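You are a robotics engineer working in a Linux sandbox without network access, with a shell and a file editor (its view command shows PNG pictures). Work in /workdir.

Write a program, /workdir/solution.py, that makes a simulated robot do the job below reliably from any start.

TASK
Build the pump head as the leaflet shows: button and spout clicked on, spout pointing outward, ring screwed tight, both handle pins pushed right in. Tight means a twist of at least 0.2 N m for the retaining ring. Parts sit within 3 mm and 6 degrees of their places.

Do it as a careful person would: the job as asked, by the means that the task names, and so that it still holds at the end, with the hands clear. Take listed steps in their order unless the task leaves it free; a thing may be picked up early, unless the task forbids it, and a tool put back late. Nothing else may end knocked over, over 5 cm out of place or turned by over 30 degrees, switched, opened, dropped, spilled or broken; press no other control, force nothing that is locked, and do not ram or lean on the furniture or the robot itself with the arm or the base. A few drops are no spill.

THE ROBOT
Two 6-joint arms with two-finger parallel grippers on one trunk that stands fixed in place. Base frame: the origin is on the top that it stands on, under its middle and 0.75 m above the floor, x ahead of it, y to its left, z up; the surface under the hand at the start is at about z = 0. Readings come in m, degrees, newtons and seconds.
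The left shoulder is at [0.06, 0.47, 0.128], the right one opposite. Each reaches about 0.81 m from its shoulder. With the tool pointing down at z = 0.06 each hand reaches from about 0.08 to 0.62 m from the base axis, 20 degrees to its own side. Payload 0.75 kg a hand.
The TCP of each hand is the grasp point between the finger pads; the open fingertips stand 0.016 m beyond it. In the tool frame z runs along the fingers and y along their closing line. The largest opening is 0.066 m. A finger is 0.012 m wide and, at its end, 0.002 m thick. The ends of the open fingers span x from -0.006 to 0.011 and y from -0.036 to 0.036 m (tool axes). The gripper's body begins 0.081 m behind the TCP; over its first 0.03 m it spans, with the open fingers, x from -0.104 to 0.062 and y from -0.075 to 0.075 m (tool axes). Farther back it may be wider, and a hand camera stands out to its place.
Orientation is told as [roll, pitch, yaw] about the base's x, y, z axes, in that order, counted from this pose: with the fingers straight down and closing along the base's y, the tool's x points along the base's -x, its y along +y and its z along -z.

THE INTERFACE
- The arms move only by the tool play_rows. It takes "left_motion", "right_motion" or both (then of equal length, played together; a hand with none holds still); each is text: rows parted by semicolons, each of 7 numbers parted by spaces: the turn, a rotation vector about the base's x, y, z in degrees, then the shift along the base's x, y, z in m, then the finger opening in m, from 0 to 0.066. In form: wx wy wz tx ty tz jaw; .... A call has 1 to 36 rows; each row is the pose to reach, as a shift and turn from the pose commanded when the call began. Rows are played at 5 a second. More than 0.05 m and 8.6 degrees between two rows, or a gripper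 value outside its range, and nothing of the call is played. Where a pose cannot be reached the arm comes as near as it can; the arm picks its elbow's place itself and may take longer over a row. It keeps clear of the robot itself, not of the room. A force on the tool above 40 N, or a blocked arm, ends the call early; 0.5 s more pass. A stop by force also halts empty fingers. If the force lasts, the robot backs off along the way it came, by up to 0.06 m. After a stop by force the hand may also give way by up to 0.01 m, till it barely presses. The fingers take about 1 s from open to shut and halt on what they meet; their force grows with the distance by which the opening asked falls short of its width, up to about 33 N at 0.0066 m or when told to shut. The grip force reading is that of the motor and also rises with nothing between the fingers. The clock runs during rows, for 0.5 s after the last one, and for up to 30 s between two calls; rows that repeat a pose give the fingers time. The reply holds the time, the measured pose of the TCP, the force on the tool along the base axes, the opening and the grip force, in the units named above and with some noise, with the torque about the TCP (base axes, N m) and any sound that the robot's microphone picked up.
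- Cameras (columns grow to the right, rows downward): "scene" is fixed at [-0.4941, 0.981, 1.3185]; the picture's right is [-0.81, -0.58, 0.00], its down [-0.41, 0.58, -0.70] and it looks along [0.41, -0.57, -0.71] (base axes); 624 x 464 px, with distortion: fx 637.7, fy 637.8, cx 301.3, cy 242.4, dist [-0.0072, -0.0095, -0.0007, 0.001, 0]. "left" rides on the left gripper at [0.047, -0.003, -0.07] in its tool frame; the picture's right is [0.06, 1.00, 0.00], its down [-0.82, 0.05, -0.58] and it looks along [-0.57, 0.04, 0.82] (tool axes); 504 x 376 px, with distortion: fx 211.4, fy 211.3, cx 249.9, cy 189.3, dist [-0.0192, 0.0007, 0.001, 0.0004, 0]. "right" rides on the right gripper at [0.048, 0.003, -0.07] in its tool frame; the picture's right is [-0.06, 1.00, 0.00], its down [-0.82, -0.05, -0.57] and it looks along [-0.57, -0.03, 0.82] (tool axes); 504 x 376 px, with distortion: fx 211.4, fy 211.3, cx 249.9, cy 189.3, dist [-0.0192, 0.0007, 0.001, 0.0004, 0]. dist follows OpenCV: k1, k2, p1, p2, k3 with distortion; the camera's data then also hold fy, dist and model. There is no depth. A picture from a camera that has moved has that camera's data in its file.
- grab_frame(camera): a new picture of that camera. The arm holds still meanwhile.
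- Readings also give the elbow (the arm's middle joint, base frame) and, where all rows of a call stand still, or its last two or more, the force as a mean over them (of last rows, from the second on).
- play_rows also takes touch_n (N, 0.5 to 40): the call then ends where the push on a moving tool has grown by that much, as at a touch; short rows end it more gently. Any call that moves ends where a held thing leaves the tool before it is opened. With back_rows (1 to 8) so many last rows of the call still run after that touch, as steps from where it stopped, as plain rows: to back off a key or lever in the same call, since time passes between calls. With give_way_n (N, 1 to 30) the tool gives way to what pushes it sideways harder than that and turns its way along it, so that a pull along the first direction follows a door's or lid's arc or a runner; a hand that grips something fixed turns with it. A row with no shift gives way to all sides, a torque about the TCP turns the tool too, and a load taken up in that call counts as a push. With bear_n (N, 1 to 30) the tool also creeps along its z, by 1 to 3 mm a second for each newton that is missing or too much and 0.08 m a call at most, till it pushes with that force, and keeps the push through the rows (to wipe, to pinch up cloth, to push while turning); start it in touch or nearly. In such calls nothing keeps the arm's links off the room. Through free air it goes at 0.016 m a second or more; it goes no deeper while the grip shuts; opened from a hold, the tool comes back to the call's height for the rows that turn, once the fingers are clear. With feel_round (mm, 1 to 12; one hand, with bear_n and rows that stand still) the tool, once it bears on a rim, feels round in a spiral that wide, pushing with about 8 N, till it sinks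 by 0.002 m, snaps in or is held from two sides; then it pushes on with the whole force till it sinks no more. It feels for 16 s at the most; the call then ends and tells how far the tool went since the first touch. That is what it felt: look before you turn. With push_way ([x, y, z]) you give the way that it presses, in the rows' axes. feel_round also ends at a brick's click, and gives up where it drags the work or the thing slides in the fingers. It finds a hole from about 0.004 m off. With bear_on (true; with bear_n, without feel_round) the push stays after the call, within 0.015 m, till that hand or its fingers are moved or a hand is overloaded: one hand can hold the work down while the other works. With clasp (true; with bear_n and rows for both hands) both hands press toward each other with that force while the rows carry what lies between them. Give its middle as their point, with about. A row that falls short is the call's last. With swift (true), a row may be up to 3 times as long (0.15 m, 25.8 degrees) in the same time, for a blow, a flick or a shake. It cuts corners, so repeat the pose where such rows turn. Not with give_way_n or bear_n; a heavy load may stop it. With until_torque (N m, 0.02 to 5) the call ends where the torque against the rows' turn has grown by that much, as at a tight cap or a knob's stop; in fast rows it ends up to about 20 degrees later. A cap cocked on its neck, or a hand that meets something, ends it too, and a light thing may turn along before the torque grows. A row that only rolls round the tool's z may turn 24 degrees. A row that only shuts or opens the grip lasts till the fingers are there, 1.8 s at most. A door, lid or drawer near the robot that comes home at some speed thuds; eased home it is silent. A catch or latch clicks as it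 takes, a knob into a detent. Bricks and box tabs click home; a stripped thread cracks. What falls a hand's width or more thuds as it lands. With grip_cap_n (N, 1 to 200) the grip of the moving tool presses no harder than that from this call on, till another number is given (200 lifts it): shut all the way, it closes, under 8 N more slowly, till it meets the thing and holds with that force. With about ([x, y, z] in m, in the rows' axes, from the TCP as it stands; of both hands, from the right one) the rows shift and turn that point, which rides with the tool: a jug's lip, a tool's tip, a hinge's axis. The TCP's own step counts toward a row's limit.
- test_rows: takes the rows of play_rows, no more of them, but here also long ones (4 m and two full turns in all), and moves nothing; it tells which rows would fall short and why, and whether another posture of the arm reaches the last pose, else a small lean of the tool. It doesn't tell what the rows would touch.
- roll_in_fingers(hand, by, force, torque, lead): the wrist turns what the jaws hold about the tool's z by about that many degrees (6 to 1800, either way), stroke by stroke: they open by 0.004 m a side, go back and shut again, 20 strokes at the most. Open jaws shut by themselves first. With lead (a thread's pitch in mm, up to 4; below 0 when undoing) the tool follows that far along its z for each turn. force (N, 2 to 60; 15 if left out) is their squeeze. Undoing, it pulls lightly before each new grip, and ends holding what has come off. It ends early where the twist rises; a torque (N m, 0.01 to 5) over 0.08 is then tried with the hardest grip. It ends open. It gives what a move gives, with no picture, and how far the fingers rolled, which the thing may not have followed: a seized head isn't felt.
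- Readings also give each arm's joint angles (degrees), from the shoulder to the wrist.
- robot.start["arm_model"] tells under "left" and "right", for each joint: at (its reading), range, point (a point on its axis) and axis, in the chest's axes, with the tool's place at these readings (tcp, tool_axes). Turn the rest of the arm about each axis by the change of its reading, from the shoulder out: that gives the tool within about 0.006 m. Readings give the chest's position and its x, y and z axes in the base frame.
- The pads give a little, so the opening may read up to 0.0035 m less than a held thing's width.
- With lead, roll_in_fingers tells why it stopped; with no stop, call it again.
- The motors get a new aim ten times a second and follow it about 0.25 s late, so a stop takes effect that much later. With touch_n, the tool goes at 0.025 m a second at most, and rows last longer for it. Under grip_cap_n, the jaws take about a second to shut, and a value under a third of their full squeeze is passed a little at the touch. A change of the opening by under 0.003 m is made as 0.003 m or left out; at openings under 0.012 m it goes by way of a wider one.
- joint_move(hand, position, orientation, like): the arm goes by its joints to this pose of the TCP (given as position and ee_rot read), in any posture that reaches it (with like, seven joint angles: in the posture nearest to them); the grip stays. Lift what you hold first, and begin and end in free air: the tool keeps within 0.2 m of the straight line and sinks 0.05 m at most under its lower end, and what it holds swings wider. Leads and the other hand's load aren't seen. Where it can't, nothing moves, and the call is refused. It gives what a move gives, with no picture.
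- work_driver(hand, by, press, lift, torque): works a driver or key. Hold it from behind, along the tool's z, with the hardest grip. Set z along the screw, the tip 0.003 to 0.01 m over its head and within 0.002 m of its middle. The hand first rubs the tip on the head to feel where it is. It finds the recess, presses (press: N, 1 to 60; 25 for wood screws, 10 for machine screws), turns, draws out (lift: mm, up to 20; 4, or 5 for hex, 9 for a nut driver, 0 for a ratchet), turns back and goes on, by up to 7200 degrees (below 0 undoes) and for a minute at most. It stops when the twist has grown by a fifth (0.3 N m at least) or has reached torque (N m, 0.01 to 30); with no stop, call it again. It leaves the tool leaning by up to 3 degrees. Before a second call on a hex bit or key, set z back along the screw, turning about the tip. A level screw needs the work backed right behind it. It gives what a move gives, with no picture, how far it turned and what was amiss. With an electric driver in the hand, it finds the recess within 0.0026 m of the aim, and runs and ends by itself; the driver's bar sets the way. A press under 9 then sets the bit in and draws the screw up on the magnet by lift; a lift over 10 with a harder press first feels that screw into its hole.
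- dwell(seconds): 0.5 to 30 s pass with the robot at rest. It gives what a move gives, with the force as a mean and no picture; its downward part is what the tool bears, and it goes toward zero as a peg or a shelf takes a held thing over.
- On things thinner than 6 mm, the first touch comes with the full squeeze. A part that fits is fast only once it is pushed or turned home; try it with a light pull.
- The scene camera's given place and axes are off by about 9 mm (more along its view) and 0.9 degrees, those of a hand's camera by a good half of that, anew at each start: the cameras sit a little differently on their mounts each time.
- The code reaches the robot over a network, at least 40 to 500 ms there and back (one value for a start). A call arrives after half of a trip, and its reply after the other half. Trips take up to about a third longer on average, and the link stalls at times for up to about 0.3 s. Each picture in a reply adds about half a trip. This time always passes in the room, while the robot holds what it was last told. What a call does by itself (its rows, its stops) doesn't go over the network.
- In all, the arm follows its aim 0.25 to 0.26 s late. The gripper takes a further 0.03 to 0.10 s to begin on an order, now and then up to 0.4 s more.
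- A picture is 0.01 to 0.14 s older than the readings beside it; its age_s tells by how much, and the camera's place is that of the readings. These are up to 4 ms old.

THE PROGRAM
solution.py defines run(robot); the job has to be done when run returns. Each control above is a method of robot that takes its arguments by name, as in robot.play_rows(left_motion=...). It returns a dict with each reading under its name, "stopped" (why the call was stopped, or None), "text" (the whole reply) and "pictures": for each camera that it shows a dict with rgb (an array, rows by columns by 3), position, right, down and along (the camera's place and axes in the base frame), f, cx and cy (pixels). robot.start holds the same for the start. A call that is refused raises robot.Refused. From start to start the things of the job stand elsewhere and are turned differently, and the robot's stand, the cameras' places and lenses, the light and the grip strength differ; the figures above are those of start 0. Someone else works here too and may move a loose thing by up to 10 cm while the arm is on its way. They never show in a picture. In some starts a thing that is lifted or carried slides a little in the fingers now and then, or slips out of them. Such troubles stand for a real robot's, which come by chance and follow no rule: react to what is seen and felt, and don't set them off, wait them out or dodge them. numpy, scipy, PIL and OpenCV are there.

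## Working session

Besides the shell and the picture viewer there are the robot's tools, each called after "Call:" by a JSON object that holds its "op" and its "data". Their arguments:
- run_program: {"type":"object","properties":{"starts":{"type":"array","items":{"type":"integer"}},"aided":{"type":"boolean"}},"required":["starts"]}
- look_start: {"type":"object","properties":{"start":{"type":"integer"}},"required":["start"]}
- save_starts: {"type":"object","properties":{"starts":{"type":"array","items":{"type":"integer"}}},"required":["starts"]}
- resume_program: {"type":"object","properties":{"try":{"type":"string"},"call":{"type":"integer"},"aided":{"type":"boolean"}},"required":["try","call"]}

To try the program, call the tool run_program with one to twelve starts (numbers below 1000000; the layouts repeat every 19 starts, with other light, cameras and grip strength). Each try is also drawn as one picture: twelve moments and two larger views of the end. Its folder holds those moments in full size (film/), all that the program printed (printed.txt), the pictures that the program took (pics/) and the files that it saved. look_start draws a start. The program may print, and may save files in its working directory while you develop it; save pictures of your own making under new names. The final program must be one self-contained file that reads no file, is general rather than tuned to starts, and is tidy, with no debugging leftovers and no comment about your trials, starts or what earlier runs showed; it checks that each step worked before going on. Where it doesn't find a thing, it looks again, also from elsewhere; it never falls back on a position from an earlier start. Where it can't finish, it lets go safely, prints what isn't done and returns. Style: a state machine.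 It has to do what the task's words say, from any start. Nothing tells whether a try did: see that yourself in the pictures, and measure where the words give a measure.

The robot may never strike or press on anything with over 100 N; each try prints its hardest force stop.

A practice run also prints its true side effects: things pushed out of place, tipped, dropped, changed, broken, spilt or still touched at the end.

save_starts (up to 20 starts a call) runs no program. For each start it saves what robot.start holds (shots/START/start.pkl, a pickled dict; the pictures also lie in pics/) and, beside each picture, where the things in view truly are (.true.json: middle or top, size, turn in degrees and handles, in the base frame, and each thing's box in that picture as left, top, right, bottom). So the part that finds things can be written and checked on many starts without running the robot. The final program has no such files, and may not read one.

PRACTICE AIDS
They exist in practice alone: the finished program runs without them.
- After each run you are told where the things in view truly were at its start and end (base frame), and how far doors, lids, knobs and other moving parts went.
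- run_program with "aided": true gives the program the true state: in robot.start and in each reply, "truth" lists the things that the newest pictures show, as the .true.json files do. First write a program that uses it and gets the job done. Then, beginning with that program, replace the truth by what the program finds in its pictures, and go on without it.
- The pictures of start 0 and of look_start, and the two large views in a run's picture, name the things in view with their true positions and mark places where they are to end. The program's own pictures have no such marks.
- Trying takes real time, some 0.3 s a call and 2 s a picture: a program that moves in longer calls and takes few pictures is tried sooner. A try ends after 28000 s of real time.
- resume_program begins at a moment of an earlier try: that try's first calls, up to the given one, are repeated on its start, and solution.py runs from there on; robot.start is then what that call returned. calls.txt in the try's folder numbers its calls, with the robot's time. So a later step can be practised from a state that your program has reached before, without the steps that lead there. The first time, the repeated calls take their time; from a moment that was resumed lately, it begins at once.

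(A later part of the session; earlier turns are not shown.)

```bash
cd /workdir; cat src/40_views.py src/50_fit.py
```

```text
# ------------------------------------------------------------------------------------------- pictures

MAT = 0.65                                                   # the mat is greener than this
CELL = 2 * MM
PLAN = np.stack(np.meshgrid(np.arange(-0.14, 0.72, CELL), np.arange(-0.7, 0.7, CELL), indexing='ij'), -1)


def ramp(x, low, high):
    return np.clip((x - low) / (high - low), 0, 1)


def camera_pose(picture):
    u, _, v = np.linalg.svd(np.array([picture['right'], picture['down'], picture['along']]).T)
    return pose(u @ v, picture['position'])


class View:
    """One picture of a hand camera, freed of its distortion, with its edges and what covers it."""

    def __init__(self, picture):
        self.size = np.array(picture['rgb'].shape[1::-1])
        self.focal = np.array([picture['f'], picture.get('fy', picture['f'])])
        self.middle = np.array([picture['cx'], picture['cy']])
        self.lens = np.vstack([np.c_[np.diag(self.focal), self.middle], EZ])
        maps = cv2.initUndistortRectifyMap(self.lens, np.array(picture.get('dist', np.zeros(5)), float), None,
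                                           self.lens, self.size.tolist(), cv2.CV_32FC1)
        self.rgb = cv2.remap(picture['rgb'], *maps, cv2.INTER_CUBIC, borderMode=cv2.BORDER_REPLICATE)
        self.cover(np.zeros((0, 3, 3)))

    def cover(self, triangles):
        """Notes the camera-frame triangles of the hand, and masks them in the picture."""
        self.covers, self.free = triangles, self.beside(triangles)
        View.edge_field.cache_clear()

    def beside(self, triangles):
        """1 where the picture is clear of some camera-frame triangles and of its own border, else 0."""
        mask = np.ones(self.rgb.shape[:2], np.uint8)
        for corners in self.project(triangles[triangles[..., 2].min(1) > 0.004]).clip(-4000, 4000).round():
            cv2.fillConvexPoly(mask, corners.astype(np.int32), 0)
        return cv2.erode(mask, np.ones((7, 7), np.uint8), borderValue=0, borderType=cv2.BORDER_CONSTANT)

    def project(self, points):
        return points[..., :2] / np.maximum(points[..., 2:], 1e-4) * self.focal + self.middle

    def inside(self, uv):
        return ((uv > 3) & (uv < self.size - 4)).all(-1)

    def steepness(self):
        """For each pixel, the steepness of its ray: 1 straight down, 0 for a level or rising ray."""
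        x, y = (np.float32((np.arange(n) - c) / f) for n, c, f in zip(self.size, self.middle, self.focal))
        a, b, c = np.float32(-self.camera.value[2, :3])
        return np.maximum(a * x + b * y[:, None] + c, 0) / np.sqrt(x ** 2 + y[:, None] ** 2 + 1)

    def tones(self):
        """The smoothed picture on a square-root scale, which evens out light and shade."""
        return np.sqrt(cv2.GaussianBlur(self.rgb.astype(np.float32), (0, 0), 0.7) + 4)

    @functools.lru_cache(5)
    def slopes(self):
        """The colour gradients along the columns and the rows, and their usual size on plain ground."""
        tones = self.tones()
        gx, gy = (cv2.Sobel(tones, -1, dx, 1 - dx, scale=0.125) for dx in (1, 0))
        return gx, gy, float(np.median(np.linalg.norm(gx[::4, ::4], axis=2)))

    @functools.lru_cache(8)
    def edge_field(self, blur):
        """Edge direction (as a doubled angle) times edge strength, spread over blur pixels."""
        gx, gy, noise = self.slopes()
        xx, yy, xy = (np.einsum('ijk,ijk->ij', a, b) for a, b in ((gx, gx), (gy, gy), (gx, gy)))
        field = np.dstack([xx - yy, 2 * xy]) / (xx + yy + (0.12 + 3 * noise) ** 2)[..., None]
        return cv2.GaussianBlur(field, (0, 0), blur) * (1 + 0.5 * blur) * self.free[..., None]

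    @functools.lru_cache(20)
    def paints(self):
        """How well each pixel suits each paint, from 0 to 255. Bare steel is told by its many edges."""
        hue = hues(self.tones())
        mat = (hue[..., 1] > MAT) & (self.free > 0)
        level = np.percentile(hue[..., 0][mat] if mat.any() else hue[..., 0], 30)
        light, green, warm = cv2.split(hue * np.float32([1, 8, 8] / level))
        hot = ramp(warm, 1.6, 2.6)
        plain = ramp(green, 1, 0.5) * (1 - hot)
        busy = cv2.GaussianBlur(np.linalg.norm(self.edge_field(0.5), axis=2), (0, 0), 2)
        suits = dict(black=plain * ramp(light, 1, 0.7), gloss=plain * ramp(light, 1.2, 0.8),
                     slate=plain * ramp(abs(light - 0.95), 0.55, 0.3),
                     grey=plain * ramp(light, 0.7, 0.95), white=plain * ramp(light, 0.85, 1.15),
                     steel=ramp(busy, 0.1, 0.5) * ramp(green, 1.5, 0.9) * (1 - hot), red=hot * ramp(green, -1.3, -1.9),
                     orange=hot * ramp(abs(green + 0.95), 1.1, 0.6), yellow=hot * ramp(green, -0.3, 0.2),
                     green=1 - plain - hot)
        return (np.dstack([suits[paint] for paint in PAINTS]) * 255).astype(np.uint8)

    def solid(self, points):
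        """For camera-frame points, from -1 where the picture shows the mat to 1 where it does not."""
        return 1 - sample(self.paints()[..., PAINTS.index('green')], self.project(points)) / 127.5

    def plan(self, image, height):
        """An image of this view, laid on the level plane at a height."""
        cell = np.array([[0, CELL, PLAN[0, 0, 0]], [CELL, 0, PLAN[0, 0, 1]], [0, 0, height], [0, 0, 1]])
        return cv2.warpPerspective(image, self.lens @ inverse(self.camera.value)[:3] @ cell, PLAN.shape[1::-1],
                                   flags=cv2.INTER_LINEAR | cv2.WARP_INVERSE_MAP)

    def edge_peaks(self, uv, normal, reach):
        """Offsets and strengths of the edges that cross the normals within reach pixels of uv."""
        gx, gy, noise = self.slopes()
        steps = np.arange(-reach - 1, reach + 1.01, 0.5)
        at = uv[:, None] + steps[:, None] * normal[:, None]
        gx, gy, nx, ny = sample(gx, at), sample(gy, at), normal[:, 0, None, None], normal[:, 1, None, None]
        across = cv2.GaussianBlur(np.linalg.norm(gx * nx + gy * ny, axis=2), (3, 1), 0)
        along = np.linalg.norm(gx * ny - gy * nx, axis=2)
        a, b, c = across[:, :-2], across[:, 1:-1], across[:, 2:]
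        offset = steps[1:-1] + 0.25 * (a - c) / np.minimum(a - 2 * b + c, -1e-6)
        strength = np.maximum(b - 0.7 * along[:, 1:-1] - 1.5 * noise, 0) * ((b >= a) & (b > c))
        return np.where(strength > 0, offset, 0), strength / (strength + 0.15 + 2 * noise)

    def normals(self, points, directions):
        """Where camera-frame edge points lie in the picture, and the edges' normals there."""
        uv = self.project(points)
        d = unit(self.project(points + 1e-4 * directions) - uv)
        return uv, np.stack([d[..., 1], -d[..., 0]], -1)

    def shows(self, points, triangles):
        """Which camera-frame points are in the picture and behind neither the hands nor the triangles."""
        seen = (points[:, 2] > 0.015) & self.inside(self.project(points))
        seen[seen] = ~hidden(points[seen], np.vstack([self.covers] + triangles))
        return seen

    def outline(self, shape, M, others=(), spacing=2.5):
        """The visible edge points of a shape at camera-frame pose M: edge, place on it, whether on a contour."""
        corners = apply(M, shape.corners)
        front = np.sum(shape.normals * (inverse(M)[:3, 3] - shape.corners[shape.faces[:, 0]]), 1)[shape.sides] > 0
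        contour = front[:, 0] != front[:, 1]
        edge = np.flatnonzero((contour | front[:, 0] & shape.sharp) & (corners[shape.edges, 2].max(1) > 0.02))
        a, b = corners[shape.edges[edge, 0]], corners[shape.edges[edge, 1]]
        length = np.minimum(np.linalg.norm(self.project(a) - self.project(b), axis=1), 500) / spacing
        ends = np.r_[0, np.cumsum(length)]
        at = np.arange(0.5, ends[-1], max(1, ends[-1] / 1800))
        k = np.searchsorted(ends, at) - 1
        t = (at - ends[k]) / length[k]
        seen = self.shows(a[k] + t[:, None] * (b - a)[k], [corners[shape.faces], *others])
        return edge[k[seen]], t[seen], contour[edge[k[seen]]]

    def support(self, points, directions, shifts, blur):
        """The edge evidence under camera-frame edge points for each camera-frame shift."""
        _, normal = self.normals(points, directions)
        field = sample(self.edge_field(blur), self.project(points + shifts[:, None]))
        nx, ny = normal.T
        return field[..., 0] * (nx * nx - ny * ny) + field[..., 1] * 2 * nx * ny


def hidden(points, triangles, slack=1.2 * MM):
    """Which points lie behind some triangles, as seen from the origin."""
    a, b, c = triangles.transpose(1, 0, 2)
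    normal = np.cross(b - a, c - a)
    depth = np.sum(normal * a, 1)
    a, b, c, normal, depth = (x[depth < 0].astype(np.float32) for x in (a, b, c, normal, depth))
    near = (points - slack * unit(points)).astype(np.float32)
    behind = near @ normal.T < depth
    for p, q in ((a, b), (b, c), (c, a)):
        behind &= near @ np.cross(p, q).T <= 0
    return behind.any(1)


def hues(tones):
    """Lightness, greenness and warmth (red against blue) of square-root tones."""
    return tones @ np.float32([[1 / 3, -0.65, 1], [1 / 3, 1, 0], [1 / 3, -0.35, -1]])


def sample(image, uv):
    return cv2.remap(image, uv.astype(np.float32), None, cv2.INTER_LINEAR)
# ---------------------------------------------------------------------------- fitting models to edges

class Node:
    """A pose that an adjustment may change."""
    size = 6
    step = staticmethod(nudge)

    def __init__(self, value, free=True):
        self.value, self.free, self.spread = value.copy(), free, np.zeros((self.size, self.size))


class Numbers(Node):
    """Plain numbers that an adjustment may change."""
    step = staticmethod(np.add)

    def __init__(self, values):
        self.size = len(values)
        super().__init__(np.array(values, float))


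WORLD = Node(np.eye(4), free=False)


class Sight:
    """A shape, placed on a node by an offset, as one view shows it. With no weight it only covers others."""

    def __init__(self, view, shape, node, offset=np.eye(4), weight=1.0, camera=None, choose=None, most=np.inf):
        self.view, self.shape, self.node, self.offset, self.weight = view, shape, node, offset, weight
        self.camera, self.choose, self.most = camera or view.camera, choose, most
        self.count, self.score = 0, 0.0

    def pose(self):
        return inverse(self.camera.value) @ self.node.value @ self.offset

    def trace(self, others, spacing=2.5):
        """Takes the edge points that should be visible now; returns their directions.

        The walls of a glossy thing mirror the mat, so there only the edges of its upper faces are trusted."""
        self.edge, self.t, contour = self.view.outline(self.shape, self.pose(), others, spacing)
        self.points, directions = self.shape.on_edges(self.edge, self.t)
        self.clear = np.where(self.shape.glossy[self.edge], self.shape.topside[self.edge], contour)
        self.trust = np.where(self.clear, 1, 0.4)
        if self.choose:
            self.trust = self.trust * self.choose(self.points, contour)
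        self.trust = self.trust / max(1, self.trust.sum() * spacing / self.most)
        self.count = self.trust.sum()
        return directions

    def upper_dots(self, others, most=200):
        """The visible dots on the shape's upward faces, in the camera's frame."""
        shape, M = self.shape, self.pose()
        k = np.flatnonzero(shape.normals[shape.dot_face] @ (self.node.value @ self.offset)[2, :3] > 0.4)
        k = k[::1 + len(k) // most]
        points = apply(M, shape.dots[k])
        return points[self.view.shows(points, [shape.triangles(M), *others])]

    def paint_marks(self, others):
        """How well the picture suits the paint at each visible dot of the shape, but for those on glossy walls."""
        shape, M = self.shape, self.pose()
        faces, points = shape.dot_face[shape.few], apply(M, shape.dots[shape.few])
        seen = self.view.shows(points, [shape.triangles(M), *others])
        seen &= (shape.paint[faces] != PAINTS.index('gloss')) | (shape.normals[faces, 2] > 0.5)
        columns, rows = self.view.project(points[seen]).round().astype(int).T
        return self.view.paints()[rows, columns, shape.paint[faces[seen]]] / 255

    def search(self, others, reach):
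        M, directions = self.pose(), self.trace(others)
        if self.count:
            self.uv, self.normal = self.view.normals(apply(M, self.points), directions @ M[:3, :3].T)
            self.offsets, self.strengths = self.view.edge_peaks(self.uv, self.normal, reach)

    def equations(self, width):
        """The least-squares term of the edge points, each matched with its likeliest edge."""
        P = apply(self.pose(), self.points)
        misses = self.offsets - np.sum((self.view.project(P) - self.uv) * self.normal, 1)[:, None]
        liking = self.strengths / (1 + (misses / width) ** 2)
        best = np.arange(len(P)), liking.argmax(1)
        miss = misses[best]
        weight = self.weight * self.trust * liking[best] / (1 + (miss / width) ** 2) / (1 + width ** 2)
        self.score = float(self.trust @ (self.strengths[best] * np.exp(-0.8 * miss ** 2)) / self.count)
        n = self.normal * self.view.focal
        pull = np.c_[n, -np.sum(n * P[:, :2], 1) / P[:, 2]] / P[:, 2:] @ self.camera.value[:3, :3].T
        world = apply(self.camera.value, P)
        nodes = [node for node in (self.node, self.camera) if node.free]
        slopes = [np.c_[pull, np.cross(world - n.value[:3, 3], pull)] * (1 if n is self.node else -1) for n in nodes]
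        return nodes, np.hstack(slopes) if nodes else None, miss, weight


class Tie:
    """Something known beforehand: misses(), in standard deviations, should be small."""

    def __init__(self, nodes, misses):
        self.nodes, self.misses = [node for node in nodes if node.free], misses

    def slopes(self):
        now, columns = self.misses(), []
        for node in self.nodes:
            value = node.value
            for step in np.eye(node.size) * 1e-6:
                node.value = node.step(value, step)
                columns.append((now - self.misses()) / 1e-6)
            node.value = value
        return np.array(columns).reshape(-1, len(now)).T


def tie(node, M, sigma, on=WORLD):
    """The node stands at pose M in the frame of another; sigma is in mm and degrees, in that frame's axes."""
    return Tie([node, on], lambda: gap(inverse(on.value) @ node.value, M) / (UNITS * sigma))


def solve(terms):
    """One least-squares step; each term holds free nodes, slopes, misses and weights."""
    nodes = list(dict.fromkeys(node for term in terms for node in term[0]))
    ends = np.cumsum([0] + [node.size for node in nodes])
    place = {node: np.arange(start, start + node.size) for node, start in zip(nodes, ends)}
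    normal, right = np.eye(ends[-1]) * 1e-3, np.zeros(ends[-1])
    for group, slopes, misses, weights in terms:
        if group:
            k = np.concatenate([place[node] for node in group])
            normal[np.ix_(k, k)] += (slopes.T * weights) @ slopes
            right[k] += slopes.T @ (weights * misses)
    spread = np.linalg.inv(normal)
    step = spread @ right
    for node, k in place.items():
        node.value, node.spread = node.step(node.value, step[k]), spread[np.ix_(k, k)]


def adjust(sights, ties=(), reaches=(4, 2, 2)):
    """Moves all free nodes till the shapes' edges lie on the pictures' edges and the ties are kept."""
    for reach in reaches:
        for sight, others in covering(sights):
            sight.search(others, reach)
        slopes = [t.slopes() for t in ties]
        for width in np.maximum(reach * np.array([0.6, 0.35, 0.2, 0.2]), 0.5):
            solve([s.equations(width) for s in sights if s.weight and s.count]
                  + [(t.nodes, slope, t.misses(), 1) for t, slope in zip(ties, slopes)])


def improve(sights, ties, search, margin, judges):
    """Adjusts anew after a search; keeps the outcome only if the judging sights score better by a margin."""
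    poses, score = {node: node.value for s in sights for node in (s.node, s.camera)}, mean_score(judges)
    scores = {sight: (sight.score, sight.count) for sight in sights}
    search()
    adjust(sights, ties)
    GAIN.append(mean_score(judges) - score)
    if mean_score(judges) > score + margin:
        return True
    for node in poses:
        node.value = poses[node]
    for sight in sights:
        sight.score, sight.count = scores[sight]
    return False

GAIN = []


def covering(sights):
    """Each sight that has weight, with the triangles of the other shapes that may cover it in its view."""
    poses = [s.pose() for s in sights]
    centres = np.array([apply(M, s.shape.centre) for s, M in zip(sights, poses)])
    sizes = np.arcsin(np.minimum([s.shape.radius for s in sights] / np.linalg.norm(centres, axis=1), 1))
    near = np.arccos(np.clip(unit(centres) @ unit(centres).T, -1, 1)) < sizes + sizes[:, None]
    for sight, row in zip(sights, near):
        if sight.weight:
            yield sight, [s.shape.triangles(M) for s, M, close in zip(sights, poses, row)
                          if close and s.view is sight.view and s is not sight]


def mean_score(sights):
    return sum(s.score * s.count for s in sights) / (sum(s.count for s in sights) + 1e-9)
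```

```bash
cd /workdir; cat src/55_search.py src/60_kinematics.py src/65_eye.py
```

```text
# ------------------------------------------------------------------------------------ finding the parts

SOLID = 0.15                                                 # the weight of a thing's area against its edges
LAYERS = (4 + 8 * np.arange(7)) * MM
UPSIDE_DOWN, ON_SIDE = turn(EX, 180), turn(EY, 90)
RESTS = {                                                    # the ways in which each part can lie
    'tray': [np.eye(4)], 'housing': [np.eye(4)], 'handle': [np.eye(4)],
    'bellows': [np.eye(4), ON_SIDE, turn(EY, 156)], 'ring': [np.eye(4), UPSIDE_DOWN],
    'button': [np.eye(4), UPSIDE_DOWN], 'valve': [np.eye(4), UPSIDE_DOWN, turn(EY, 73), turn(EY, 99)],
    'pin': [ON_SIDE, turn(EY, 80), UPSIDE_DOWN], 'spout': [np.eye(4), turn(EX, 90), turn(EX, -90)],
    'spring': [np.eye(4), ON_SIDE],
}
CRADLES = {                                                  # where the tray is shaped to hold a part
    'pin': [shift(36, y, 16) @ turn(EX, 90) for y in (-46.5, 28.5)], 'valve': [shift(-35, -75, 9)],
    'spout': [shift(-12, 65, 10.5) @ turn(EZ, 180)], 'spring': [shift(-35, -10, 8)],
}
ROBOT = [(0, 0, 0.05), (0.045, 0.47, 0.105), (0.045, -0.47, 0.105)]   # its three feet: x, y, radius
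ROUND = {'valve', 'spring', 'bellows', 'button', 'ring', 'pin'}


class Thing(Node):
    """The tray or a part, where it was last seen."""

    def __init__(self, kind, M=np.eye(4), shape=None):
        super().__init__(M)
        self.kind, self.shape, self.score = kind, shape or SHAPES[kind], 0.0
        self.lost, self.searches, self.misses = True, 0, 0
        self.mirages = collections.deque(maxlen=2)           # the last places at which a close look did not find it

    def centre(self):
        return apply(self.value, self.shape.centre)

    def dots(self):
        return apply(self.value, self.shape.dots)

    def spun(self, degrees):
        """Its pose if it were turned about the upright through its middle."""
        middle = self.value[:3, 3] if self.kind == 'housing' else self.centre()
        return pose(p=middle) @ turn(EZ, degrees) @ pose(p=-middle) @ self.value

    def lowest(self):
        return apply(self.value, self.shape.corners)[:, 2].min()

    def resting(self, loose=10, sinking=0.7):
        """The tie that keeps it near where it is, and level on the mat if it stands there on a flat side."""
        level = pose(exp_turn(np.cross(self.value[:3, 2], EZ) * np.sign(self.value[2, 2]))) @ self.value
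        level[:3, 3] = self.value[:3, 3]
        if abs(self.value[2, 2]) < 0.99 or self.kind == 'spout':
            return tie(self, self.value.copy(), [loose, loose, 4, 8, 8, 15])
        on_mat = self.lowest() < (15 if self.shape.radius > 0.04 else 4) * MM
        level[2, 3] -= apply(level, self.shape.corners)[:, 2].min() * on_mat
        return tie(self, level, [loose, loose, sinking if on_mat else 4, 0.4, 0.4, 15])


def cells(points):
    """The rows and columns of the plan's cells under some points."""
    index = np.round((points[..., :2] - PLAN[0, 0]) / CELL).astype(int)
    return tuple(np.moveaxis(np.clip(index, 0, np.array(PLAN.shape[:2]) - 1), -1, 0))


def disc(radius):
    return cv2.getStructuringElement(cv2.MORPH_ELLIPSE, (2 * int(radius / CELL) + 1,) * 2)


def footprint(thing):
    """1 in the plan's cells under a thing, else 0."""
    outline = cv2.convexHull(np.stack(cells(apply(thing.value, thing.shape.corners))[::-1], 1).astype(np.int32))
    return cv2.fillConvexPoly(np.zeros(PLAN.shape[:2], np.uint8), outline, 1)


def layers(views, paints, known, heights=LAYERS):
    """How well each cell of each layer suits each of the paints, by all views in which no known thing hides it."""
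    total = np.zeros((len(heights),) + PLAN.shape[:2] + (len(paints) + 1,), np.float32)
    for view in views:
        C = inverse(view.camera.value)
        hiding = [t.shape.triangles(C @ t.value)[(t.shape.paint == PAINTS.index('white')) | (t.kind != 'tray')]
                  for t in known]
        weight = view.beside(np.vstack([view.covers] + hiding)) * ramp(view.steepness(), 0.45, 1) ** 2
        image = np.dstack([view.paints()[..., paints] * weight[..., None], 255 * weight])
        for layer, height in zip(total, heights):
            layer += view.plan(image, height)
    return (total[..., :-1] + 3) / (total[..., -1:] + 10)


def open_ground(views, known):
    """1 in the cells that are not under the robot, the leaflet or anything else large and unknown."""
    blocked = (layers(views, [PAINTS.index('green')], [], [0])[0, ..., 0] < 0.5).astype(np.uint8)
    for thing in known:
        blocked &= 1 - footprint(thing)
    blocked = cv2.morphologyEx(blocked, cv2.MORPH_OPEN, np.ones((61, 61), np.uint8))
    for x, y, radius in ROBOT:
        blocked[np.hypot(*(PLAN - [x, y]).T).T < radius] = 1
    return 1 - blocked


def guesses(kind, views, known, allowed):
    """For each way to lie, the poses at which a part's paints best fill its shape and end at its outline."""
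    shape = SHAPES[kind]
    paints, paint = np.unique(shape.paint[shape.dot_face], return_inverse=True)
    volume = layers(views, paints, known)
    steps = np.array(volume.strides) // volume.itemsize
    likely = (volume[..., np.bincount(paint).argmax()] > 0.35).any(0).astype(np.uint8)
    places = cv2.dilate(likely, disc(0.04 if kind in ('handle', 'ring', 'spout') else 0.01)) & allowed
    stride = 4 if kind == 'tray' else 2 if shape.radius > 0.02 else 1
    rows, columns = np.array(np.nonzero(places[::stride, ::stride])) * stride
    raised = sum((footprint(t)[rows, columns] for t in known if t.kind == 'tray'), 0 * rows)
    spots = np.c_[PLAN[rows, columns], raised * 8 * MM]
    flat = np.c_[raised, rows, columns] @ steps[:3]
    for rest in RESTS[kind] if len(rows) else []:
        spins, poses, scores = 1 if kind in ROUND and abs(rest[2, 2]) > 0.99 else 24, [], []
        for yaw in np.arange(spins) * 360 / spins:
            M = turn(EZ, yaw) @ rest
            M[:3, 3] = -apply(M, shape.centre) * [1, 1, 0] - apply(M, shape.corners)[:, 2].min() * EZ
            inner = apply(M, shape.dots)
            halo = inner + 9 * MM * unit(shape.normals[shape.dot_face] @ M[:3, :3].T * [1, 1, 0])
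            clear = shape.few[cKDTree(inner[:, :2]).query(halo[shape.few, :2])[0] > 7 * MM]
            filled = []
            for points, k in ((inner, shape.few), (halo, clear)):
                layer = np.abs(points[k, 2:] - LAYERS[:-1]).argmin(1)
                offsets = np.c_[layer, np.round(points[k, :2] / CELL).astype(int), paint[k]] @ steps
                filled.append(volume.take(flat[:, None] + offsets, mode='clip').mean(1))
            poses.append(M)
            scores.append(filled[0] - 0.8 * filled[1])
        scores, yaws = np.array(scores), np.arange(spins) * 360 / spins
        for _ in range(6 if spins == 1 or shape.radius > 0.04 else 14):
            i, j = np.unravel_index(scores.argmax(), scores.shape)
            yield scores[i, j], pose(p=spots[j]) @ poses[i]
            alike = abs((yaws - yaws[i] + 180) % 360 - 180) < 25
            scores[np.ix_(alike, np.linalg.norm(spots - spots[j], axis=1) < 0.6 * shape.radius)] = -1


def find(sought, views, known, allowed, hints=()):
    """The likeliest place of a thing, tried against the pictures' edges; None if there is none."""
    kind = sought.kind
    free = allowed * np.prod([1 - footprint(t) for t in known if t.kind not in ('tray', 'handle')], 0, np.uint8)
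    trials = [(0.2 * filling - 0.08 * (kind != 'spout' and abs(M[2, 2] - RESTS[kind][0][2, 2]) > 0.3), M)
              for filling, M in guesses(kind, views, known, free)]
    trials += [(0.15, tray.value @ M) for tray in known if tray.kind == 'tray' for M in CRADLES.get(kind, [])]
    trials += [(0.05, M) for M in hints]
    tried, fitted, excluded = [], [], [*sought.mirages, *(t.centre() for t in known if t.kind == kind)]
    for liking, M in trials:
        thing = Thing(kind, M, sought.shape)
        sights = sights_of(thing, views, known)
        if sights and all(np.linalg.norm(spot - thing.centre()) > 0.012 for spot in excluded):
            shifts = grid((6, 1.5), (6, 1.5), (3 * (kind in ('pin', 'spout')), 3)) * MM
            tried.append((slide(sights, [M], shifts) + liking, liking, sights))
    for _, liking, sights in sorted(tried, key=lambda t: -t[0])[:6]:
        thing = sights[0].node
        tilt, low = angle(thing.value[:3, 2], EZ), thing.lowest() * (thing.lowest() > 14 * MM)
        adjust(sights, [thing.resting()], (5, 3, 2))
        thing.score = mean_score(sights)
        odd = ramp(abs(thing.lowest() - low - 5 * MM) / MM, 6.5, 12) + ramp(abs(angle(thing.value[:3, 2], EZ) - tilt), 12, 22)
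        fitted.append((thing.score + liking - 0.3 * odd, thing))
        thing.notes = 0, fitted[-1][0]
    find.last = [t for _, t in sorted(fitted, key=lambda t: -t[0])]
    return max(fitted, key=lambda t: t[0])[1] if fitted else None


def fixed(node):
    return Node(node.value, free=False)


def sights_of(thing, views, others, most=4):
    """The sights of a thing in the nearest views that show it, followed by those of what may cover it there."""
    def seen(view):
        uv = view.project(apply(inverse(view.camera.value), thing.dots()[thing.shape.few]))
        return sample(view.free, uv[None]).mean() / np.linalg.norm(view.camera.value[:3, 3] - thing.centre())

    views = sorted((view for view in views if seen(view) > 1), key=lambda view: -seen(view))[:most]
    near = [t for t in others if t is not thing and np.linalg.norm(t.centre() - thing.centre()) < 0.1 + t.shape.radius]
    return [Sight(view, t.shape, t, weight=float(t is thing), camera=fixed(view.camera))
            for t in [thing] + near for view in views]


def slide(sights, poses, shifts, riders=(), blur=1.5):
    """Puts the first sight's node at the pose and shift that the pictures support best; returns that support.

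    Other nodes may ride along with the shift."""
    node, best = sights[0].node, (-np.inf, None, None)
    for node.value in poses:
        support, count = np.zeros(len(shifts)), 10
        for sight, others in covering(sights):
            way = (sight.node in [node, *riders]) - (sight.camera in riders)
            if way:
                M, moves = sight.pose(), way * shifts @ sight.camera.value[:3, :3]
                directions, dots, k = sight.trace(others, spacing=4), sight.upper_dots(others, 60), sight.clear
                if sight.trust[k].sum():
                    edges = apply(M, sight.points[k]), directions[k] @ M[:3, :3].T
                    support += sight.view.support(*edges, moves, blur) @ sight.trust[k]
                    count += sight.trust[k].sum()
                    if len(dots):
                        support += SOLID * sight.trust[k].sum() * (sight.view.solid(dots + moves[:, None]).mean(1) - 1)
        best = max(best, (support.max() / count, node.value, pose(p=shifts[support.argmax()])), key=first)
    node.value = best[1]
    for moved in [node, *riders]:
        moved.value = best[2] @ moved.value
    return best[0]


def orient(sights):
    """Turns the pump about its axis till the upper faces of all that juts out of it lie least on bare mat."""
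    pump, scores = sights[0].node, np.zeros(120)
    shape, poses = pump.shape, [pump.value @ turn(EZ, 3 * k) for k in range(len(scores))]
    dots = shape.dots[(shape.normals[shape.dot_face, 2] > 0.5) & (np.hypot(*shape.dots[:, :2].T) > 57 * MM)]
    for sight, others in covering(sights):
        for k, M in enumerate(inverse(sight.camera.value) @ poses):
            points = apply(M, dots)
            seen = sight.view.shows(points, [shape.triangles(M), *others])
            scores[k] += sight.view.solid(points[None])[0] @ seen
    pump.value = poses[scores.argmax()]


def bundle(views, things, reaches=(5, 3, 2)):
    """Fits the things, the cameras and the joints' errors to all views at once."""
    sights = []
    for view, thing in itertools.product(views, things):
        centre = apply(inverse(view.camera.value), thing.centre())
        if np.linalg.norm(centre) < 0.45 and angle(centre, EZ) < 62:
            sights.append(Sight(view, thing.shape, thing))
    eyes = dict.fromkeys(view.eye for view in views)
    ties = [view.eye.hold(view, [0.7, 0.7, 0.7, 0.12, 0.12, 0.12]) for view in views]
    ties += [eye.usual_errors() for eye in eyes] + [thing.resting(30) for thing in things]
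    ties += [tie(eye.mount, eye.fingers_mount, [0.3, 0.3, 0.5, 0.25, 0.25, 0.25]) for eye in eyes]
    adjust(sights, ties, reaches)
    return mean_score(sights)
# ----------------------------------------------------------------------------------------- kinematics

SIDES = {'left': 1, 'right': -1}
SHOULDER = np.array([0.06, 0.47, 0.128])
UPPER_ARM, UPPER_BEND, FOREARM, HAND = 0.3059, 11.23 * DEG, 0.3, 0.1997
LOWEST = np.array([-60, -60, 20, -100, 12, -168]) * DEG
HIGHEST = np.array([75.3, 66, 160, 100, 122, 168]) * DEG     # the first joint is held up by the robot's body
DOWN = pose(np.diag([-1.0, 1.0, -1.0]))


def about_y(a):
    c, s = np.cos(a), np.sin(a)
    return np.array([[c, 0, s], [0, 1, 0], [-s, 0, c]])


def about_z(a):
    c, s = np.cos(a), np.sin(a)
    return np.array([[c, -s, 0], [s, c, 0], [0, 0, 1]])


def forward(side, q):
    """The tool's pose at the joint angles q."""
    swing = about_z(-side * q[0])
    fore = swing @ about_y(q[1] + q[2])
    R = fore @ about_z(-side * q[3]) @ about_y(q[4]) @ about_z(-side * q[5])
    elbow = SHOULDER * [1, side, 1] + UPPER_ARM * swing @ about_y(q[1] + UPPER_BEND)[:, 2]
    return pose(R, elbow + FOREARM * fore[:, 2] + HAND * R[:, 2])


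def backward(side, M):
    """The joint angles for one or many tool poses, the elbow up and the wrist bent down; NaN if out of reach."""
    x, y, z = (M[..., :3, 3] - HAND * M[..., :3, 2] - SHOULDER * [1, side, 1]).T
    cos = (x * x + y * y + z * z - UPPER_ARM ** 2 - FOREARM ** 2) / (2 * UPPER_ARM * FOREARM)
    swing, bend = np.arctan2(y, x), np.arccos(np.where(abs(cos) < 1, cos, np.nan))
    lift = np.arctan2(np.hypot(x, y), z) - np.arctan2(FOREARM * np.sin(bend), UPPER_ARM + FOREARM * cos)
    s, c, S, C = np.sin(swing), np.cos(swing), np.sin(lift + bend), np.cos(lift + bend)
    W = np.einsum('ij...,...jk->ik...', [[c * C, s * C, -S], [-s, c, 0 * s], [c * S, s * S, C]], M[..., :3, :3])
    return np.array([-side * swing, lift - UPPER_BEND, bend + UPPER_BEND, -side * np.arctan2(W[1, 2], W[0, 2]),
                     np.arccos(np.clip(W[2, 2], -1, 1)), -side * np.arctan2(W[2, 1], -W[2, 0])]).T


def levers(q):
    """How hard gravity loads the shoulder, the elbow, the forearm's roll and the wrist; 1 is about the most."""
    q = q.T
    upper, fore = np.sin(q[1] + UPPER_BEND), q[1] + q[2]
    hand = np.sin(fore) * np.cos(q[4]) + np.cos(fore) * np.sin(q[4]) * np.cos(q[3])
    elbow = 0.8 * np.sin(fore) + 0.2 * hand
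    roll = -np.sin(fore) * np.sin(q[4]) * np.sin(q[3])
    wrist = np.sin(fore) * np.cos(q[4]) * np.cos(q[3]) + np.cos(fore) * np.sin(q[4])
    return np.array([0 * roll, 0.6 * upper + 0.45 * elbow, elbow, roll, wrist, 0 * roll]).T


def polar(side, swing, reach, height, twist=0, lean=0):
    """A tool pose told from the shoulder: swung toward the middle, leaning outward, twisted about itself."""
    outward = pose(p=SHOULDER * [1, side, 0]) @ turn(EZ, -side * swing) @ shift(reach, 0, height)
    return outward @ turn(EY, -lean) @ turn(EZ, side * twist) @ DOWN


def jacobian(side, q, point=np.eye(4)):
    """How a pose that rides with the tool moves with each joint."""
    M = forward(side, q) @ point
    return np.array([gap(forward(side, q + step) @ point, M) / 1e-6 for step in np.eye(6) * 1e-6]).T
# ---------------------------------------------------------------------------------------- calibration

def read_pose(reading, name):
    R = Rotation.from_euler('xyz', reading[name + '_ee_rot'], degrees=True).as_matrix()
    return pose(R @ DOWN[:3, :3], reading[name + '_position'])


class Eye:
    """A hand camera with what is known of its mount and of how far its arm's joints are off their readings."""

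    def __init__(self, name, start):
        self.name, self.side = name, SIDES[name]
        self.given_mount = inverse(read_pose(start, name)) @ camera_pose(start['pictures'][name])
        self.mount, self.fingers_mount = Node(self.given_mount), self.given_mount
        self.errors = Numbers(np.zeros(10))

    def true_joints(self, q):
        return q + self.errors.value[:6] + np.r_[0, self.errors.value[6:], 0] * levers(q)

    def tool(self, q):
        """Where the tool truly is at the joint readings q."""
        return forward(self.side, self.true_joints(q))

    def view(self, picture, opening):
        view = View(picture)
        view.eye, view.opening = self, opening
        view.q = backward(self.side, camera_pose(picture) @ inverse(self.given_mount))
        view.camera = Node(self.camera(view.q))
        self.cover(view)
        return view

    def camera(self, q):
        return self.tool(q) @ self.mount.value

    def cover(self, view):
        view.cover(np.vstack([s.shape.triangles(s.pose()) for s in self.finger_sights(view)]))

    def finger_sights(self, view):
        def slim_part(points, contour):
            x, y, z = points.T / MM
            return contour & ((z > -32) | (z > -50) & (x < -10) & (abs(y) < 9))
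        return [Sight(view, shape, WORLD, shift(y=side * view.opening / 2), camera=self.mount, choose=slim_part)
                for side, shape in FINGERS.items()]

    def find_mount(self, views):
        """Finds how the camera sits on the hand from the fingers' outlines."""
        sights = [sight for view in views for sight in self.finger_sights(view)]
        for view in views:
            view.cover(np.zeros((0, 3, 3)))
        shifts, support = grid((13, 1), (13, 1), (13, 1.5)) * MM, 0
        for sight in sights:
            M, directions = sight.pose(), sight.trace([], spacing=6)
            k = sight.trust > 0
            support += sight.view.support(apply(M, sight.points[k]), directions[k] @ M[:3, :3].T, shifts, 2).mean(1)
        self.mount.value = self.mount.value @ pose(p=-shifts[support.argmax()])
        adjust(sights, [tie(self.mount, self.given_mount, [5, 5, 5, 0.35, 0.35, 0.35])], (5, 3, 2))
        self.fingers_mount = self.mount.value
        for view in views:
            self.cover(view)
        return mean_score(sights)

    def hold(self, view, sigma):
        """The tie that keeps a view's camera near where the arm's joints put it."""
        def misses():
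            return gap(view.camera.value @ inverse(self.mount.value), self.tool(view.q)) / (UNITS * sigma)
        return Tie([view.camera, self.errors, self.mount], misses)

    def usual_errors(self):
        return Tie([self.errors], lambda: self.errors.value / DEG / [1, 1, 1, 2.5, 1.8, 2.5, 0.4, 0.4, 0.3, 0.3])


def landmarks(views, reach, half=9):
    """Spots that look alike in the plans of two views: the views' numbers, the rays, how alike, whether bare mat."""
    size, found = half + reach, []
    plans = [view.plan(hues(view.tones()) * np.float32([0.4, 1.5, 1]), 0) for view in views]
    seen = [view.plan(view.free * (view.steepness() > 0.5), 0) for view in views]
    whole = [cv2.erode(mask, np.ones((2 * half - 3,) * 2, np.uint8)) for mask in seen]
    for i, plan in enumerate(plans):
        corner = sum(cv2.cornerMinEigenVal(channel, 11) for channel in cv2.split(plan)) * whole[i]
        peaks = (corner == cv2.dilate(corner, np.ones((13, 13)))) & (corner > 0)
        for r, c in np.argwhere(peaks[size:-size, size:-size]) + size:
            patch = plan[r - half:r + half + 1, c - half:c + half + 1]
            for j in (j for j in range(i + 1, len(views)) if seen[j][r, c]):
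                around = plans[j][r - size:r + size + 1, c - size:c + size + 1]
                _, alike, _, (dc, dr) = cv2.minMaxLoc(cv2.matchTemplate(around, patch, cv2.TM_CCOEFF_NORMED))
                r2, c2 = r + dr - reach, c + dc - reach
                if alike > 0.7 and 0 < min(dr, dc) and max(dr, dc) < 2 * reach and whole[j][r2, c2]:
                    ends = (i, PLAN[r, c]), (j, PLAN[r2, c2])
                    rays = [apply(inverse(views[k].camera.value), [*at, 0]) for k, at in ends]
                    found.append(((i, j), rays, alike, patch[..., 1].min() > 1.5 * MAT))
    return [np.array(column) for column in zip(*found)]


def line_up(views):
    """Finds the joints' errors: they have to bring each landmark to one place in all views."""
    eyes = list(dict.fromkeys(view.eye for view in views))

    def misses():
        cameras = np.array([view.eye.camera(view.q) for view in views])[which] / MM
        slope = np.einsum('nkij,nkj->nki', cameras[..., :3, :3], rays)
        slope = slope[..., :2] / slope[..., 2:]
        places = cameras[..., :2, 3] + slope * (np.where(bare, 0, 11)[:, None, None] - cameras[..., 2, 3:])
        apart, parallax = places[:, 0] - places[:, 1], np.where(bare, 0, 4)[:, None] * (slope[:, 0] - slope[:, 1])
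        rise = -np.sum(apart * parallax, 1) / (np.sum(parallax ** 2, 1) + 1)
        return np.c_[apart + rise[:, None] * parallax, rise]

    for reach, widths in ((28, (50, 35, 25, 18, 12, 9, 6)), (9, (8, 5, 3, 3))):
        which, rays, alike, bare = landmarks(views, reach)
        for width in widths:
            weights = np.sqrt(ramp(alike, 0.6, 0.9)) / (1 + np.sum(misses() ** 2, 1) / width ** 2) / min(width, 6)
            ties = [Tie([eye.errors for eye in eyes], lambda: (misses() * weights[:, None]).ravel())]
            solve([(t.nodes, t.slopes(), t.misses(), 1) for t in ties + [eye.usual_errors() for eye in eyes]])
        for view in views:
            view.camera.value = view.eye.camera(view.q)
    return np.sum(np.linalg.norm(misses(), axis=1) < 3), len(which)
```

```bash
cd /workdir; cat src/70_arm.py src/75_grips.py
```

```text
# ------------------------------------------------------------------------------------------- the arms

OPEN = 66
STIFFNESS = np.array([165, 265, 280, 52, 120, 20])            # N m for each radian that a joint is held back
JOINT_SETS = [3, 4, 5], [0, 3, 4, 5], [0, 2, 3, 4, 5], [0, 1, 3, 4, 5], [0, 1, 2, 3, 4, 5]   # the finest first


class Trouble(Exception):
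    """A step did not go as it should."""


class Lost(Trouble):
    """A thing is not where it was thought to be."""

    def __init__(self, thing):
        super().__init__(f'the {thing.kind} is not where it was')
        thing.lost = True


class Arm(Eye):
    """A soft arm. Its joints rest below their aim and stick, so each aim has to lead its joint."""

    def __init__(self, robot, name):
        super().__init__(name, robot.start)
        self.robot, self.other = robot, None
        self.load = self.grip = None                         # the thing in the hand and the grip on it
        self.taken = self.held = None                        # the grip's site in the tool's frame, when last sure and now
        self.asked, self.aim, self.clicks = OPEN, None, 0
        self.way_out = None                                  # while the hand is in a tight place: the pose to leave by
        self.read(robot.start)

    def read(self, reply):
        self.q = backward(self.side, read_pose(reply, self.name))
        self.opening = reply[self.name + '_gripper_width'] / MM
        self.force = np.array(reply.get(self.name + '_mean force') or reply[self.name + '_contact_force'])
        self.torque, self.squeeze = np.array(reply[self.name + '_torque']), reply[self.name + '_grip_force']

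    def pose(self):
        return self.tool(self.q)

    def point(self):
        """The load's pose in the tool's frame."""
        return self.held @ inverse(self.grip.site)

    def dots(self):
        """Dots on the hand and its load."""
        dots = apply(self.pose(), hand_dots(round(self.opening)))
        return np.vstack([dots, apply(self.pose() @ self.point(), self.load.shape.dots[::5])]) if self.load else dots

    def load_box(self):
        """The box round the load in the tool's frame, in millimetres."""
        if self.load:
            corners = apply(self.point(), self.load.shape.corners) / MM
            return np.array([corners.min(0), corners.max(0)])

    def look(self, camera=None):
        """A new view, from where the joints put the camera or from where it is known to be."""
        view = self.view(self.robot.grab_frame(camera=self.name)['pictures'][self.name], self.opening)
        view.camera = camera or view.camera
        beside = hand(round(self.other.opening)).triangles(inverse(view.camera.value) @ self.other.pose())
        view.cover(np.vstack([view.covers, beside]))
        return view

    # ---- reach

    def readings(self, M):
        """The joint readings at which the tool truly stands at one or many poses, and their room in degrees."""
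        q = backward(self.side, M)
        q = 2 * q - self.true_joints(q)
        return q, np.minimum(q - LOWEST, HIGHEST - q) / DEG

    def joints(self, M):
        q, room = self.readings(M)
        return q if (room > 0).all() else None

    def strain(self, M):
        """How awkward one or many poses are, from 0 up; endless if out of reach."""
        q, room = self.readings(M)
        near_ends = ramp(room, np.array([4, 5, 35, 30, 15, 25]), 0) @ [2, 1, 3, 1, 1, 1]
        return np.where((room > [1, 1, 12, 2, 2, 2]).all(-1), near_ends + 0.5 * levers(q)[..., 1], np.inf)

    def raised(self, M, height):
        """The joint readings for the pose M, lifted till fingers and load are above a height, and leant if need be."""
        lowest = apply(M, np.vstack([TIP_Z * EZ, *([box_corners(self.load_box())] if self.load else [])]) * MM)[:, 2].min()
        outward = unit((M[:3, 3] - SHOULDER * [1, self.side, 1]) * [1, 1, 0])
        for lean in (0, 8, 16, 25, 35):
            q = self.joints(nudge(M, np.r_[EZ * max(0, height * MM - lowest), np.cross(outward, EZ) * lean * DEG]))
            if q is not None:
                return q

    # ---- orders

    def lead(self, q, way):
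        """How far the aim has to lie from q to move each joint one way (-1 or 1), or to leave it at rest (0)."""
        load = levers(q)
        sag = np.array([0, 0.16, 0, 0, 0, 0]) + load * [0, 1.7, 0.47, 0.31, 0.16, 0]
        stick = np.array([0.13, 0.47, 0.38, 0.13, 0.2, 0.14]) + abs(load) * [0, 0.94, 0, 0, 0, 0]
        return (way * stick - sag) * DEG

    def home(self, q):
        """Goes to some joint readings by an absolute order, after which the aim is known exactly."""
        aim = q + self.lead(q, 0)
        M = forward(self.side, aim)
        angles = Rotation.from_matrix(M[:3, :3] @ DOWN[:3, :3]).as_euler('xyz', degrees=True)
        self.note(self.robot.joint_move(hand=self.name, position=M[:3, 3].tolist(), orientation=angles.tolist()), aim)

    def rows(self, aims):
        start = forward(self.side, self.aim)
        steps = [gap(forward(self.side, q), start) for q in aims]
        return ';'.join('%.4f %.4f %.4f %.6f %.6f %.6f %.4f' % (*d[3:] / DEG, *d[:3], self.asked * MM) for d in steps)

    def play(self, aims, opening=None, others=None, **options):
        """Sends the aims as rows of one call, with the other arm's if there are any."""
        self.asked = self.asked if opening is None else min(opening, OPEN)
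        orders = {self: aims, self.other: others} if others else {self: aims}
        reply = self.robot.play_rows(**{arm.name + '_motion': arm.rows(a) for arm, a in orders.items()}, **options)
        self.other.read(reply)
        for arm, a in orders.items():
            arm.note(reply, a[-1])
        self.clicks += len(re.findall('snap|click', reply['text']))
        if self.load and ('left the tool' in str(reply['stopped']) or self.opening < 0.4 * self.grip.width):
            raise Lost(self.drop())
        if reply['stopped']:
            raise Trouble(f"the {self.name} arm was stopped: {reply['stopped']}")

    def note(self, reply, aim):
        self.read(reply)
        if reply['stopped']:
            self.aim = self.q.copy()
        elif re.search('out of reach|f[ae]ll short', reply['text']):
            self.aim = self.q + self.lead(self.q, 0)
        else:
            self.aim = np.array(aim)

    def drop(self):
        """Notes that the load has left the hand, and where; returns it."""
        thing, self.load = self.load, None
        thing.value = self.pose() @ self.point()
        return thing

    # ---- moves

    def step(self, change, rows=1):
        """Moves the joints by a small change and leaves them at rest."""
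        q, way = self.q, ways(change)
        aims = [q + change * k / rows + self.lead(q, way) for k in [*range(rows + 1), rows, rows]]
        self.play(aims + [q + change + self.lead(q, 0)])

    def settle(self, goal, tolerance, point=np.eye(4), tries=8):
        """Steps till a pose that rides with the tool is at the goal, within a tolerance along the goal's axes."""
        scale = np.kron(np.eye(2), goal[:3, :3].T) / (UNITS * tolerance)[:, None]
        extra = np.zeros(6)
        for _ in range(tries):
            miss = scale @ gap(goal, self.pose() @ point)
            if abs(miss).max() < 1:
                return
            slopes = scale @ jacobian(self.side, self.true_joints(self.q), point)
            for joints in JOINT_SETS:
                change = np.zeros(6)
                change[joints] = np.linalg.lstsq(slopes[:, joints], miss, rcond=None)[0]
                if abs(miss - slopes @ change).max() < 0.75:
                    break
            if abs(change).max() > 12 * DEG:
                raise Trouble(f'the {self.name} arm is far from its goal')
            before = self.q
            self.step(change + extra * ways(change), 1 + int(abs(change).max() / (2 * DEG)))
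            stuck = (change != 0) & (abs(self.q - before) < 0.04 * DEG)
            extra = np.where(stuck, np.minimum(extra + 0.07 * DEG, 0.3 * DEG), 0)

    def follow(self, path, opening=None, **options):
        """Plays a path of joint readings and leaves the joints at rest."""
        path = np.array([self.q, *path])
        way = ways(np.diff(path, axis=0))
        aims = [q + self.lead(q, w) for q, w in zip([*path, path[-1], path[-1]], [way[0], *way, way[-1], 0])]
        for part in np.array_split(aims, (len(aims) + 13) // 14):
            self.play(part, opening, **options)

    def swing(self, *corners, opening=None):
        """Goes through some joint readings, from each to the next on the shortest way of the joints."""
        self.follow(joint_path([self.q, *corners]), opening, swift=True)

    def line(self, M, opening=None, speed=15):
        """Goes to the pose M on a straight line, by up to speed mm a row."""
        start = self.pose()
        d = gap(M, start)
        rows = int(1.3 * max(np.linalg.norm(d[:3]) / MM / speed, np.linalg.norm(d[3:]) / DEG / 5)) + 1
        path, room = self.readings(np.array([nudge(start, d * f) for f in eased(rows)]))
        if not (room > -0.8).all():
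            raise Trouble(f'the {self.name} arm cannot reach there')
        self.follow(path, opening)

    def leave(self):
        """Goes straight out of a tight place."""
        M, self.way_out = self.way_out, None
        self.line(M, speed=8)

    def pushing(self, force, point):
        """Aims that build up a force (N, base axes) at a pose that rides with the tool, and keep it a while."""
        q, slopes = self.q, jacobian(self.side, self.true_joints(self.q), point)
        way = ways(np.linalg.solve(slopes, np.r_[unit(force) * 2 * MM, 0, 0, 0]))
        return [q + self.lead(q, way) + slopes[:3].T @ force / STIFFNESS * min(1, k / 5) for k in range(8)]

    def easing(self):
        """Aims that take all push off the tool."""
        return list(np.linspace(self.aim, self.q + self.lead(self.q, 0), 4)[1:])

    def fingers(self, opening):
        """Moves the fingers alone."""
        self.play([self.aim] * 3, opening)


def ways(change):
    return np.clip(change / (0.02 * DEG), -1, 1)


def joint_path(corners):
    """The rows of joint readings on a way through some corners, slower at each of them."""
    path = []
    for a, b in zip(corners, corners[1:]):
        turned = np.abs(b - a) / DEG
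        if turned.max() > 0.01:
            rows = int(max(turned @ [0.21, 0.21, 0.17, 0.08, 0.08, 0], turned.sum() / 11)) + 2
            path += [a + (b - a) * f for f in eased(rows)]
    return path or corners[-1:]


def eased(n):
    """n fractions of a way, with a soft start and a soft end."""
    t = np.arange(1, n + 1) / n
    return t - 0.6 * np.sin(2 * np.pi * t) / (2 * np.pi)
# ---------------------------------------------------------------------------------------------- grips

PAD_X, TIP_Z = 2.5, 16                                       # the middle and the end of the pads in the tool's frame
SPINS = np.arange(0, 360, 15)


class Grip:
    """A way to take a part: the pads close on a site whose z is a cylinder's axis, and reach past it by a depth."""

    def __init__(self, site, width, depth, spin=0, pitch=0, pad=PAD_X):
        self.site, self.width = site @ turn(EZ, spin), width
        self.held = shift(pad, 0, TIP_Z - depth) @ inverse(turn(EY, pitch) @ DOWN)       # the site in the tool's frame
        self.tool = self.site @ inverse(self.held)                                       # the tool in the part's frame
        self.wide = np.clip(width + 9, 13.5, OPEN)


def grips(site, width, depth, pitches=(0, 10, 20), spins=SPINS):
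    """Families of grips, pitched either way; those of one family differ only by a turn about the site's axis."""
    pitches = sorted({sign * pitch for pitch in pitches for sign in (1, -1)} - {-180})
    return [[Grip(site, width, depth, spin, pitch) for spin in spins] for pitch in pitches]


def singly(families):
    return [[grip] for family in families for grip in family]


def flanks(site, width, depth, spin=90, pitches=(90,)):
    """Grips from the flat sides of the spout."""
    return singly(grips(site, width, depth, pitches, [side + a for side in (spin, spin + 180) for a in (0, -12, 12)]))


FITTING = {                                                  # grips with which a part can go to its place
    'housing': grips(shift(z=50), 53.6, 3.5),
    'pump': grips(shift(z=60), 59.8, 6),
    'valve': grips(shift(z=29), 9.8, 4, (0, 10, 20, 30)),
    'spring': grips(shift(z=29), 23, 4, (0, 10, 20, 30)),
    'bellows': grips(shift(z=42.5), 11, 3.3),
    'button': grips(shift(z=11), 40, 5),
    'ring': grips(shift(z=11), 59.8, 6),
    'spout': singly(grips(shift(z=27), 16.8, 5, spins=(0, 180))),
    'handle': singly(grips(shift(-69.9, 0, 8), 12.6, 4.5, spins=(90, 270))),
    'pin': grips(shift(z=30.5), 12.6, 4, (60, 70, 80))[3:],
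}
SHIFTING = {                                                 # grips with which it can be laid elsewhere or passed on
    'valve': grips(shift(z=5), 5.2, 2.3, (65, 90, 115, 180)) + grips(shift(z=26), 9.8, 3, (45, 75, 105)),
    'spring': grips(shift(z=7), 23, 4, (65, 90, 115)) + grips(shift(z=27), 23, 4, (45,)),
    'bellows': grips(shift(z=14), 47.8, 5, (65, 90, 115, 160, 180)) + grips(shift(z=28), 47.8, 4, (0, 30, 40, 48, 54)),
    'button': grips(shift(z=8), 41, 4, (135, 155, 180)) + grips(shift(z=11), 40, 4, (30, 40, 50)),
    'ring': grips(shift(z=8), 59.8, 4, (135, 155, 180)) + grips(shift(z=11), 59.8, 4, (30, 40, 50)),
    'spout': sum((flanks(shift(x, 0, 26.8) @ ON_SIDE, 8.6, 4) for x in (19, 26, 31)), [])
             + flanks(shift(45, 0, 15) @ turn(EY, -19), 8.6, 4) + flanks(shift(z=5), 9.4, 4)
             + flanks(shift(z=17.5) @ ON_SIDE, 35, 4),
    'handle': singly(grips(shift(-69.9, 0, 8), 12.6, 4, (35, 50), (90, 270)))
              + singly(sum((grips(shift(-30, y, 8), 12.6, 4, (0, 20, 40), (0, 180)) for y in (47.7, -47.7)), [])),
    'pin': grips(shift(z=31), 12.6, 4, (0, 45)) + grips(shift(z=7), 4.4, 2, (65, 90, 115, 180)),
}


def box_gap(points, box):
    return np.maximum(box[0] - points, points - box[1]).max(1)


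def box_corners(box):
    return np.array(list(itertools.product(*box.T)))


def clearance(M, dots, shut, opened, load=None, mat=0):
    """How many mm the hand at pose M, its fingers between two openings, keeps from the mat and from some dots."""
    boxes = [*HAND_BOXES] + ([] if load is None else [load])
    tips = box_corners(np.array([(-2, -opened / 2 - 2, TIP_Z), (8, opened / 2 + 2, TIP_Z)]))
    least = apply(M, np.vstack([tips, *map(box_corners, boxes)]) * MM)[:, 2].min() / MM - mat
    points = apply(inverse(M), dots) / MM
    x, y, back = points[:, 0], abs(points[:, 1]), TIP_Z - points[:, 2]
    fingers = np.max([-back, back - 97, 0.94 * (-2 - 0.36 * back - x), x - 8 - 0.2 * back,
                      0.92 * (y - opened / 2 - 2 - 0.43 * back), shut / 2 + 0.1 * back - y], 0)
    return min(gaps.min(initial=least) for gaps in [fingers] + [box_gap(points, box) for box in boxes])


def cramped(M, dots, grip, opened, mat=0):
    """The cost of the lack of room for a grip; endless if the hand would run into something."""
    room = clearance(M, dots, grip.width, opened, mat=mat)
    return 2 * ramp(room, 7, 0) ** 2 + 3 * ramp(room, 0.5, -1) if room > -1 else np.inf
```

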